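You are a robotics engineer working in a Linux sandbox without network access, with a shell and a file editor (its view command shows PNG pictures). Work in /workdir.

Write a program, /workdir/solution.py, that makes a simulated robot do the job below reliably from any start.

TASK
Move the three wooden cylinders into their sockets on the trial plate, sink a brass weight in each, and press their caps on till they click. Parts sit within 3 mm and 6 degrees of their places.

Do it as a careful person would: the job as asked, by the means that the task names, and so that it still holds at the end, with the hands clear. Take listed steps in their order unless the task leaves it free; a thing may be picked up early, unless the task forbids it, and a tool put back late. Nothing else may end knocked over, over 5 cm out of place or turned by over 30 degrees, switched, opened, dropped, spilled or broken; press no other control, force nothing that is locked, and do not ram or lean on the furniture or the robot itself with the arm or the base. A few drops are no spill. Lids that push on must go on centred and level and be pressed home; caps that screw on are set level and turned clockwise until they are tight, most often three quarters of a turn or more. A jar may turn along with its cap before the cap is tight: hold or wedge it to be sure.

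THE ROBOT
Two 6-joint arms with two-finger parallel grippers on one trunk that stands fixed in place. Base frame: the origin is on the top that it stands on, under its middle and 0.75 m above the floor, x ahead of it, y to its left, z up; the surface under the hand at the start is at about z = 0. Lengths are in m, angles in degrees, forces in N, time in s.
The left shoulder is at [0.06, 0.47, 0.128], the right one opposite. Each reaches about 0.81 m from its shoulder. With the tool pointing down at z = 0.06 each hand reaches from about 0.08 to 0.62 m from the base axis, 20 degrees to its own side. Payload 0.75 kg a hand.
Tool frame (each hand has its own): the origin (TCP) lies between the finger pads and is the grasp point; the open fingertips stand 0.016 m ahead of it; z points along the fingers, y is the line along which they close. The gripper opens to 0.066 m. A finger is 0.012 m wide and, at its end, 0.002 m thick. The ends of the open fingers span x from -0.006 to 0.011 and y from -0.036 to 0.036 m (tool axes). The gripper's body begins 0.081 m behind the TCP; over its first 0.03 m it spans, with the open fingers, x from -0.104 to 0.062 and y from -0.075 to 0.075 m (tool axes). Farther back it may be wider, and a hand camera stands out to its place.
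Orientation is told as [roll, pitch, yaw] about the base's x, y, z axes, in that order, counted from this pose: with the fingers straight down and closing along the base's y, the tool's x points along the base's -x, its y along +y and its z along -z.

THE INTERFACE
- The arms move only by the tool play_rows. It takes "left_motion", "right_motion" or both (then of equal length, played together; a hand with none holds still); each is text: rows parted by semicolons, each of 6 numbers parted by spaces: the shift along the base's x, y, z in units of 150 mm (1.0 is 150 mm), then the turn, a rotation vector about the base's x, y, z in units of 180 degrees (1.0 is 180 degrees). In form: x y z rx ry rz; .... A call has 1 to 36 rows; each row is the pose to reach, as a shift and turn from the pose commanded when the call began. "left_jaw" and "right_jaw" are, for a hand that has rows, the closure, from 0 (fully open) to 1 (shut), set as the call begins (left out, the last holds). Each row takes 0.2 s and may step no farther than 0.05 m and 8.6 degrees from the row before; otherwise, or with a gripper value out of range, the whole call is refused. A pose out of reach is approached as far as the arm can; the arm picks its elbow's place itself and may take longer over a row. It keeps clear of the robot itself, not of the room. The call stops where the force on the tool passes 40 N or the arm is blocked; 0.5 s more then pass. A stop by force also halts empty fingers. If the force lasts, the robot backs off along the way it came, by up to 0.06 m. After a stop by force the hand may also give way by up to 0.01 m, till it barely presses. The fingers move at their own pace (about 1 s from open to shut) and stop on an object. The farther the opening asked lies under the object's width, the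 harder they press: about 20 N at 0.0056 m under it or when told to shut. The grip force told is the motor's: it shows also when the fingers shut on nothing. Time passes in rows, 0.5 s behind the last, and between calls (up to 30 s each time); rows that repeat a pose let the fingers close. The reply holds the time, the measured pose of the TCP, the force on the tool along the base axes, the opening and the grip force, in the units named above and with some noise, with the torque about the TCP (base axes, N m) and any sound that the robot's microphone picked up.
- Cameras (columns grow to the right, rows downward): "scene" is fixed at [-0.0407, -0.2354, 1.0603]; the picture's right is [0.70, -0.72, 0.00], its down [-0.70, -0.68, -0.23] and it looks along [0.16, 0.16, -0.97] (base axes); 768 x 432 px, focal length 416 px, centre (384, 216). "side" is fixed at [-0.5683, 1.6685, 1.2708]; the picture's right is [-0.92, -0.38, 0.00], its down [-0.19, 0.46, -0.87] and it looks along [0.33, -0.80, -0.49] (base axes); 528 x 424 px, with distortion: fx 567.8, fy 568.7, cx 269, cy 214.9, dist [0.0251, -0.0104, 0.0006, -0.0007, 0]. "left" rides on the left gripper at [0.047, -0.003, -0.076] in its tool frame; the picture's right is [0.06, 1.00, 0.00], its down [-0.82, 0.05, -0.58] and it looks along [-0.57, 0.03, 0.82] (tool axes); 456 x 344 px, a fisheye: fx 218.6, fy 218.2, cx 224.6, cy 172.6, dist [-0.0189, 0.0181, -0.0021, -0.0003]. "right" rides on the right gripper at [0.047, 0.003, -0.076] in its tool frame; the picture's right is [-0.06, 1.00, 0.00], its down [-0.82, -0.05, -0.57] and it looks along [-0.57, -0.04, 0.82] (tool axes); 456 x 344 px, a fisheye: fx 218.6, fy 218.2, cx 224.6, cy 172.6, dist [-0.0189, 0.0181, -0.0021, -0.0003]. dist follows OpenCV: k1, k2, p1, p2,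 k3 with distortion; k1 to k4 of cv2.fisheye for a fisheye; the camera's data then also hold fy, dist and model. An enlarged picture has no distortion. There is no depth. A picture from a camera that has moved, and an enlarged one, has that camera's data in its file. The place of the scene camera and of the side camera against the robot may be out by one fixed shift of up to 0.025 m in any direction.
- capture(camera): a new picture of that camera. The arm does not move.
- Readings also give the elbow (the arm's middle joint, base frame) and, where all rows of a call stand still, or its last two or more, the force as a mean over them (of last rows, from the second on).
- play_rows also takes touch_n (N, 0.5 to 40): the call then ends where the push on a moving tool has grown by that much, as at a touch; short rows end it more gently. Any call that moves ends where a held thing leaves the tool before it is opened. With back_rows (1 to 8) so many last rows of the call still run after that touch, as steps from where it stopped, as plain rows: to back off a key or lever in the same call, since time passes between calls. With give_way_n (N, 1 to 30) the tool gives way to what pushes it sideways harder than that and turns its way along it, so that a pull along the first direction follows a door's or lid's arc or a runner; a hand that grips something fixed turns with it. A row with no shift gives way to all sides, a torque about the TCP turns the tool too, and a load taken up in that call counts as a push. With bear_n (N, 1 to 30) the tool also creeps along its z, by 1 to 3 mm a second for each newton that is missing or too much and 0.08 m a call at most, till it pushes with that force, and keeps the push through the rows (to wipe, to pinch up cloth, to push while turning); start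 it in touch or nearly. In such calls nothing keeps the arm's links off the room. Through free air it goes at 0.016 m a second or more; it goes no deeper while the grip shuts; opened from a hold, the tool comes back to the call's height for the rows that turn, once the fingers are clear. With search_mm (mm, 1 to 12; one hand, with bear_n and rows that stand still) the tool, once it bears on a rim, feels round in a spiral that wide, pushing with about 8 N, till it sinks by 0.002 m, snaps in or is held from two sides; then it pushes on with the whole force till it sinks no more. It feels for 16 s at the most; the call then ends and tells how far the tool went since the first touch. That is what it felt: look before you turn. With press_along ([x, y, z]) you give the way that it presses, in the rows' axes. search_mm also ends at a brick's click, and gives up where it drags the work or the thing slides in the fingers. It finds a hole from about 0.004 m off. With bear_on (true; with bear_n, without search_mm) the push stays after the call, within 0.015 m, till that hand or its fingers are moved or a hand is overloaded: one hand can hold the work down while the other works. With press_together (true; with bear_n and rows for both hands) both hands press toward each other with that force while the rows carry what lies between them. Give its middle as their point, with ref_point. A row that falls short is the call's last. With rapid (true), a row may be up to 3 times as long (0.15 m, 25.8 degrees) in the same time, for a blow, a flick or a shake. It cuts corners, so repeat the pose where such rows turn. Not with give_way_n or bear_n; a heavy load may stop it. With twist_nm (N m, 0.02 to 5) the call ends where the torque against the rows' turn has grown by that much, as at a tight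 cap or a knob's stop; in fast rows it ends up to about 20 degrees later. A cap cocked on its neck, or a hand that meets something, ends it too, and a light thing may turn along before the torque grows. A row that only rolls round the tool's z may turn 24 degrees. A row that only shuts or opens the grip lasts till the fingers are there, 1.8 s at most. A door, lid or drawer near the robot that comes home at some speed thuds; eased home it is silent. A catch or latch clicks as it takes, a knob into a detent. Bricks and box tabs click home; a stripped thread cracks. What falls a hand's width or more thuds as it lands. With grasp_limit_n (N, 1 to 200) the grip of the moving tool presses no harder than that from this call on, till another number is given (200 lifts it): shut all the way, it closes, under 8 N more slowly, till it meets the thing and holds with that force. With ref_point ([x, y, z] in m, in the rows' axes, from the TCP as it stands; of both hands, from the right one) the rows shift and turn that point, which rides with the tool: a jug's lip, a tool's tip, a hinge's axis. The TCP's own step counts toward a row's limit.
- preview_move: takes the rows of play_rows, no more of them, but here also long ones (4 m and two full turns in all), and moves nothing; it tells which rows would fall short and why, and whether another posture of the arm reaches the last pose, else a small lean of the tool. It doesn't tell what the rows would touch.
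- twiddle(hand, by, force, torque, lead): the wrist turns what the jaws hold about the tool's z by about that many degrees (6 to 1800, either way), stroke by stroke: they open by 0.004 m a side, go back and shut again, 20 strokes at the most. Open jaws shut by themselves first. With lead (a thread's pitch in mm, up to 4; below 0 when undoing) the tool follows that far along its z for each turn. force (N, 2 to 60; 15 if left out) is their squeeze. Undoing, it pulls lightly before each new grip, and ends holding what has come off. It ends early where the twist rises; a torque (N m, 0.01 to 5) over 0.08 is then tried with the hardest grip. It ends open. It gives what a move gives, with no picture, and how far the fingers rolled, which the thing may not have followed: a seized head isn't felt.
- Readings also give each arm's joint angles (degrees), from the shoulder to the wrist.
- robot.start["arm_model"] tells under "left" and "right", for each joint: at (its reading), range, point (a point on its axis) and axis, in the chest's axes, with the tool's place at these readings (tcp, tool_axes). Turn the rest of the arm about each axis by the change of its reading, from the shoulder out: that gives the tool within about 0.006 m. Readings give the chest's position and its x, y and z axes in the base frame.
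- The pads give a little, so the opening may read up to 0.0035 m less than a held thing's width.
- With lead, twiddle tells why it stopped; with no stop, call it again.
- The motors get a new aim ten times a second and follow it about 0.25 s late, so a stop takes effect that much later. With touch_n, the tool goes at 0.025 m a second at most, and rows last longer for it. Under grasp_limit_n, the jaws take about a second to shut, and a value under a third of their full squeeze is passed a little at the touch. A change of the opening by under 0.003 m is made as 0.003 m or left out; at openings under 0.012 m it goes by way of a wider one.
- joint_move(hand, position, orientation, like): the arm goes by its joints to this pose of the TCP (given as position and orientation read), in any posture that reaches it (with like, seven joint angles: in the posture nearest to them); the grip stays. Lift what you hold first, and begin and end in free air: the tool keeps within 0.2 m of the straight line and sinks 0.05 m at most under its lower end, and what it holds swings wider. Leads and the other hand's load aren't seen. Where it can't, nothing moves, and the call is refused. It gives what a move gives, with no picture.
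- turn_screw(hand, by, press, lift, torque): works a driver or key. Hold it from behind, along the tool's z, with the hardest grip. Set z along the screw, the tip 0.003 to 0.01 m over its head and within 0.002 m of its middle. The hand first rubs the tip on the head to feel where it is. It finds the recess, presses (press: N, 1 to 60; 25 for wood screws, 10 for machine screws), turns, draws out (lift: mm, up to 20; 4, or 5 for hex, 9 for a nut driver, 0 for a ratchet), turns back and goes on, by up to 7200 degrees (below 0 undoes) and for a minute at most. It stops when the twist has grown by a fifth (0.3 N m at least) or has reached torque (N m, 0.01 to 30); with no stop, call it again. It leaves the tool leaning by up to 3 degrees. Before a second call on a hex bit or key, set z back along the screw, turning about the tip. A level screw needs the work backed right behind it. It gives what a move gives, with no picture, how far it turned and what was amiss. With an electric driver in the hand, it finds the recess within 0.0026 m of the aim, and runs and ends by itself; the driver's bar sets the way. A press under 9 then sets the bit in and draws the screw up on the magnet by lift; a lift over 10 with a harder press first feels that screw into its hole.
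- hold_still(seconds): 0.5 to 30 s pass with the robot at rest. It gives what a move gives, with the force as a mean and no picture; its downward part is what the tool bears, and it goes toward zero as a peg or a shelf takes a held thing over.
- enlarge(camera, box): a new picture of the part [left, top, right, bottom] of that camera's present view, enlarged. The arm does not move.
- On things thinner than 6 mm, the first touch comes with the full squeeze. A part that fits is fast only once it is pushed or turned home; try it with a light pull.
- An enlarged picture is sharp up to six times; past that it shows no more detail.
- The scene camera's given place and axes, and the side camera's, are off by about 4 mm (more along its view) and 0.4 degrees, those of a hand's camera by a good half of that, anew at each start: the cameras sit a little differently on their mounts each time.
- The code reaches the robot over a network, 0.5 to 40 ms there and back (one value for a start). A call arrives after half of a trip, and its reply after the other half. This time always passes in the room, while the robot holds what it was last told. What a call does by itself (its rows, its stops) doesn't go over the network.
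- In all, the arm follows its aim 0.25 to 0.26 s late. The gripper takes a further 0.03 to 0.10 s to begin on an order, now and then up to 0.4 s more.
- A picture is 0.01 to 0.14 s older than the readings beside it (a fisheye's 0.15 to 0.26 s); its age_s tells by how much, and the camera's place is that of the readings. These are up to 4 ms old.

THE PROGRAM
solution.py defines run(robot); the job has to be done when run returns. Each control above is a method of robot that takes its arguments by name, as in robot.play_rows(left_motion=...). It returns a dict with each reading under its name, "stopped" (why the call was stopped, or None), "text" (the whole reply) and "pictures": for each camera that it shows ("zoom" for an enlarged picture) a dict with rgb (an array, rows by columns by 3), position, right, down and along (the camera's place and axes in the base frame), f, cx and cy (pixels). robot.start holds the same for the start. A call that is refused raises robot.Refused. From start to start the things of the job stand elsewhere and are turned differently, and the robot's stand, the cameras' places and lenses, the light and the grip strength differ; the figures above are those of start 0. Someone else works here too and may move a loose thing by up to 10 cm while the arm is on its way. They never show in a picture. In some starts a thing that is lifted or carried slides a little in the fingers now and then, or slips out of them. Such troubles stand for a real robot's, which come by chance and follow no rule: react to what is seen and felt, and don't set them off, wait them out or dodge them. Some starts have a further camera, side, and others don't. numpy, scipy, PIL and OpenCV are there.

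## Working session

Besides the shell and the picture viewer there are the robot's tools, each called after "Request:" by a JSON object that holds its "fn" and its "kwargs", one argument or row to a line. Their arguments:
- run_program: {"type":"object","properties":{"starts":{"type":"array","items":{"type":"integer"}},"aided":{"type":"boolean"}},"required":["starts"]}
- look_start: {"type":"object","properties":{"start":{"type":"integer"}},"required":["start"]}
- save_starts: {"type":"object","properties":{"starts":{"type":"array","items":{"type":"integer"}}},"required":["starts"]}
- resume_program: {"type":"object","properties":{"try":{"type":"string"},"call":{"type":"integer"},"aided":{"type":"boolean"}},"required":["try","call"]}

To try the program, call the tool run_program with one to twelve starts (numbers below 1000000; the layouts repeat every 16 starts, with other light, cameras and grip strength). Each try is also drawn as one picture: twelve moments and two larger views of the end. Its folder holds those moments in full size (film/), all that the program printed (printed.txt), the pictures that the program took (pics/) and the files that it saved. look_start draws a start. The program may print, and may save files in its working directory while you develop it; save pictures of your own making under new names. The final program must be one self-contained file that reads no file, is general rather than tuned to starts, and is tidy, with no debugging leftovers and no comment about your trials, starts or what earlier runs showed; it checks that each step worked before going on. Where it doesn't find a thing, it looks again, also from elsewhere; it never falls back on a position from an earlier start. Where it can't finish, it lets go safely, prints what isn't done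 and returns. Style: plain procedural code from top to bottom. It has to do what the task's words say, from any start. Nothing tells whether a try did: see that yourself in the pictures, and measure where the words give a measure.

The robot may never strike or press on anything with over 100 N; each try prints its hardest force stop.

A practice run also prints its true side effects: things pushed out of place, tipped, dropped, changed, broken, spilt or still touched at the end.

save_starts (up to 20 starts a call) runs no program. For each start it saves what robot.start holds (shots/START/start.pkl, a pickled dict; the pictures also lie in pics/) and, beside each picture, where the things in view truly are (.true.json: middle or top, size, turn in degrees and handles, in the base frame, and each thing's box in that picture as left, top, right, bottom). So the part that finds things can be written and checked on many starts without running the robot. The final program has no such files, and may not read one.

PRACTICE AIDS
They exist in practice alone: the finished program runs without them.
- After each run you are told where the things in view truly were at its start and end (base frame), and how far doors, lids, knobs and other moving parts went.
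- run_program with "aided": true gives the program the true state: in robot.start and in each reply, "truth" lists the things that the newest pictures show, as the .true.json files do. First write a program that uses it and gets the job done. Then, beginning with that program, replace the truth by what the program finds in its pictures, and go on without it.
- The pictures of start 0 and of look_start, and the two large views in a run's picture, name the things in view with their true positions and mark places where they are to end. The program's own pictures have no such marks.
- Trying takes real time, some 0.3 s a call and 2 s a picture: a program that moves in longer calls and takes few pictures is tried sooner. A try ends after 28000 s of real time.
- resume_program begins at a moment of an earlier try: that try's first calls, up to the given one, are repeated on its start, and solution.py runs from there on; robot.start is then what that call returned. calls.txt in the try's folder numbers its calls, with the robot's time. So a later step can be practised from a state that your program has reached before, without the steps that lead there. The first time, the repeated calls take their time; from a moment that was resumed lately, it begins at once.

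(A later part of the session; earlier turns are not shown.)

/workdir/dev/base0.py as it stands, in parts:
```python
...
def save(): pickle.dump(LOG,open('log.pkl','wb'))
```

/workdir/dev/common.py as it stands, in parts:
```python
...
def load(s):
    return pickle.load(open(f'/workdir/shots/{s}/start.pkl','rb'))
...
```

View /workdir/tmp/o.png

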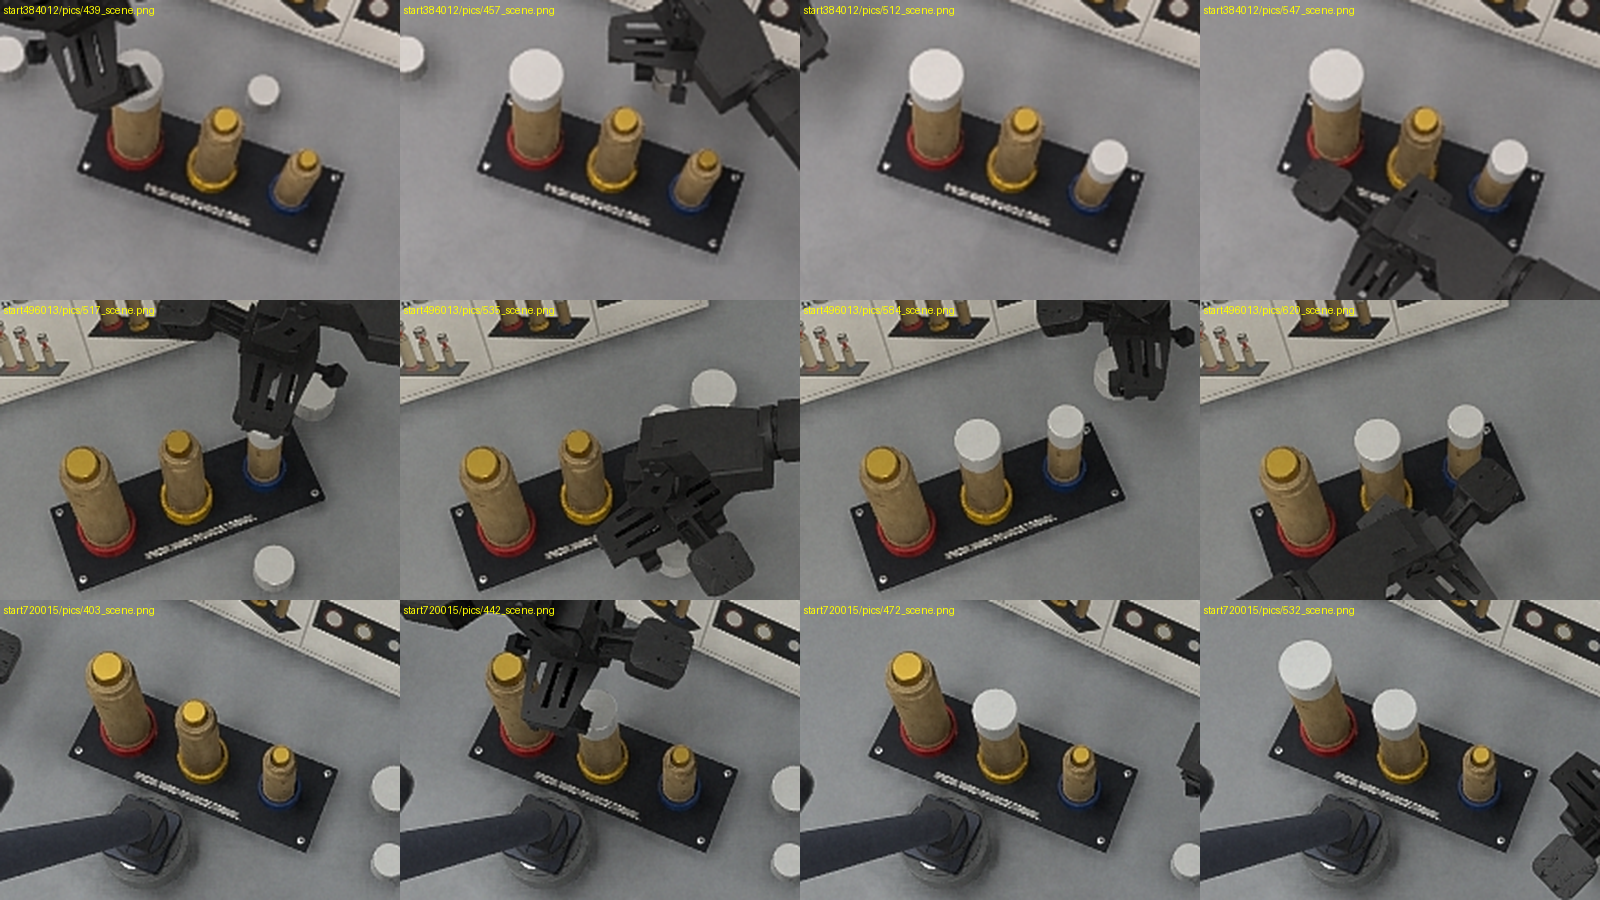

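```bash
cd /workdir && python - <<'E'
from PIL import Image, ImageDraw
import glob, json, numpy as np
o=Image.new('RGB',(3*400,2*300))
for r,(run,at) in enumerate([('028_start384012',(0.315,-0.02)),('028_start496013',(0.315,-0.02))]):
    fs=sorted(glob.glob(f'runs/{run}/pics/*_scene.png'))
    p=json.load(open(fs[0][:-3]+'json')); d=np.array([*at,0.1])-p['position']
    u=p['cx']+p['f']*(d@p['right'])/(d@p['along']); v=p['cy']+p['f']*(d@p['down'])/(d@p['along'])
    h=0.16*p['f']/(d@p['along'])
    for k,f in enumerate(fs[-9:-6]):
        im=Image.open(f).convert('RGB').crop((int(u-h*4/3),int(v-h),int(u+h*4/3),int(v+h))).resize((400,300),Image.LANCZOS)
        ImageDraw.Draw(im).text((4,4),f[9:],fill='yellow'); o.paste(im,(400*k,300*r))
o.save('tmp/o.png')
E
grep -c . runs/02[78]_*/printed.txt | wc -l; grep -H Trouble runs/02[78]_*/printed.txt | cut -c1-110; grep -n -E "note\(|#DEV|truth|DROP" solution.py
```

```text
16
runs/027_start123456/printed.txt:Trouble: stopped in row 6 (right hand): the held thing left the tool; the com
runs/027_start272011/printed.txt:Trouble: stopped in row 1 (right hand): the held thing left the tool; the com
runs/027_start345602/printed.txt:Trouble: the small cap is not where it was
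runs/027_start456003/printed.txt:Trouble: stopped in row 6 (right hand): the held thing left the tool; the com
runs/027_start456003/printed.txt:Trouble: stopped in row 6 (right hand): the held thing left the tool; the com
runs/027_start600005/printed.txt:Trouble: the large weight is not where it was
runs/027_start936008/printed.txt:Trouble: stopped in row 6 (left hand): the held thing left the tool; the comm
runs/028_start608014/printed.txt:Trouble: the large weight is not where it was
runs/028_start720015/printed.txt:Trouble: the large cap is not where it was
```

View /workdir/tmp/o.png

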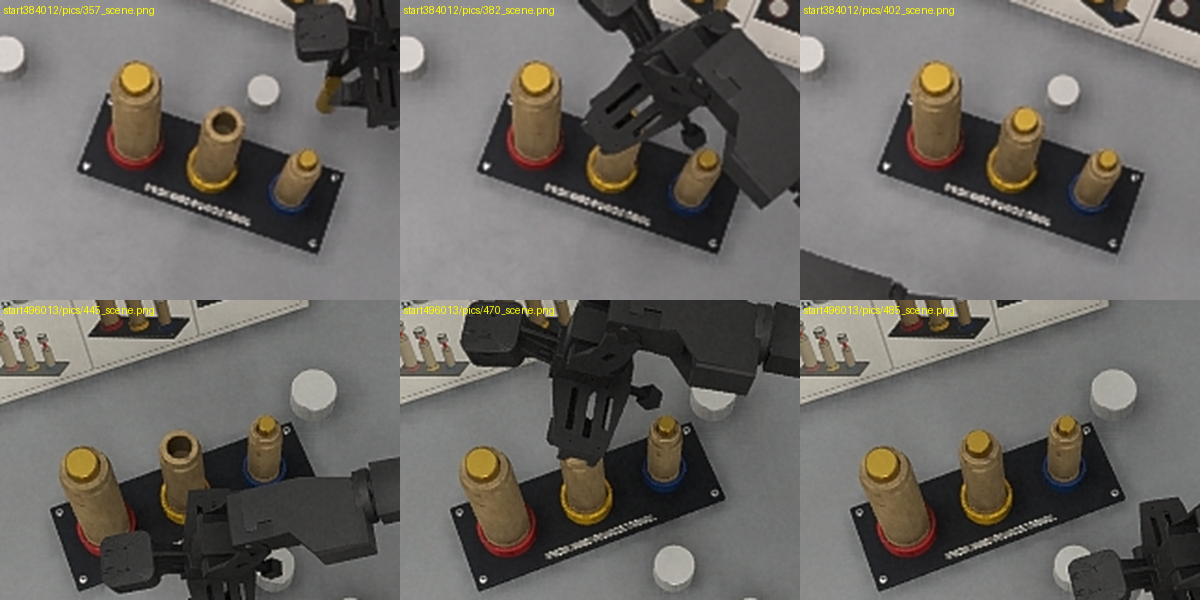

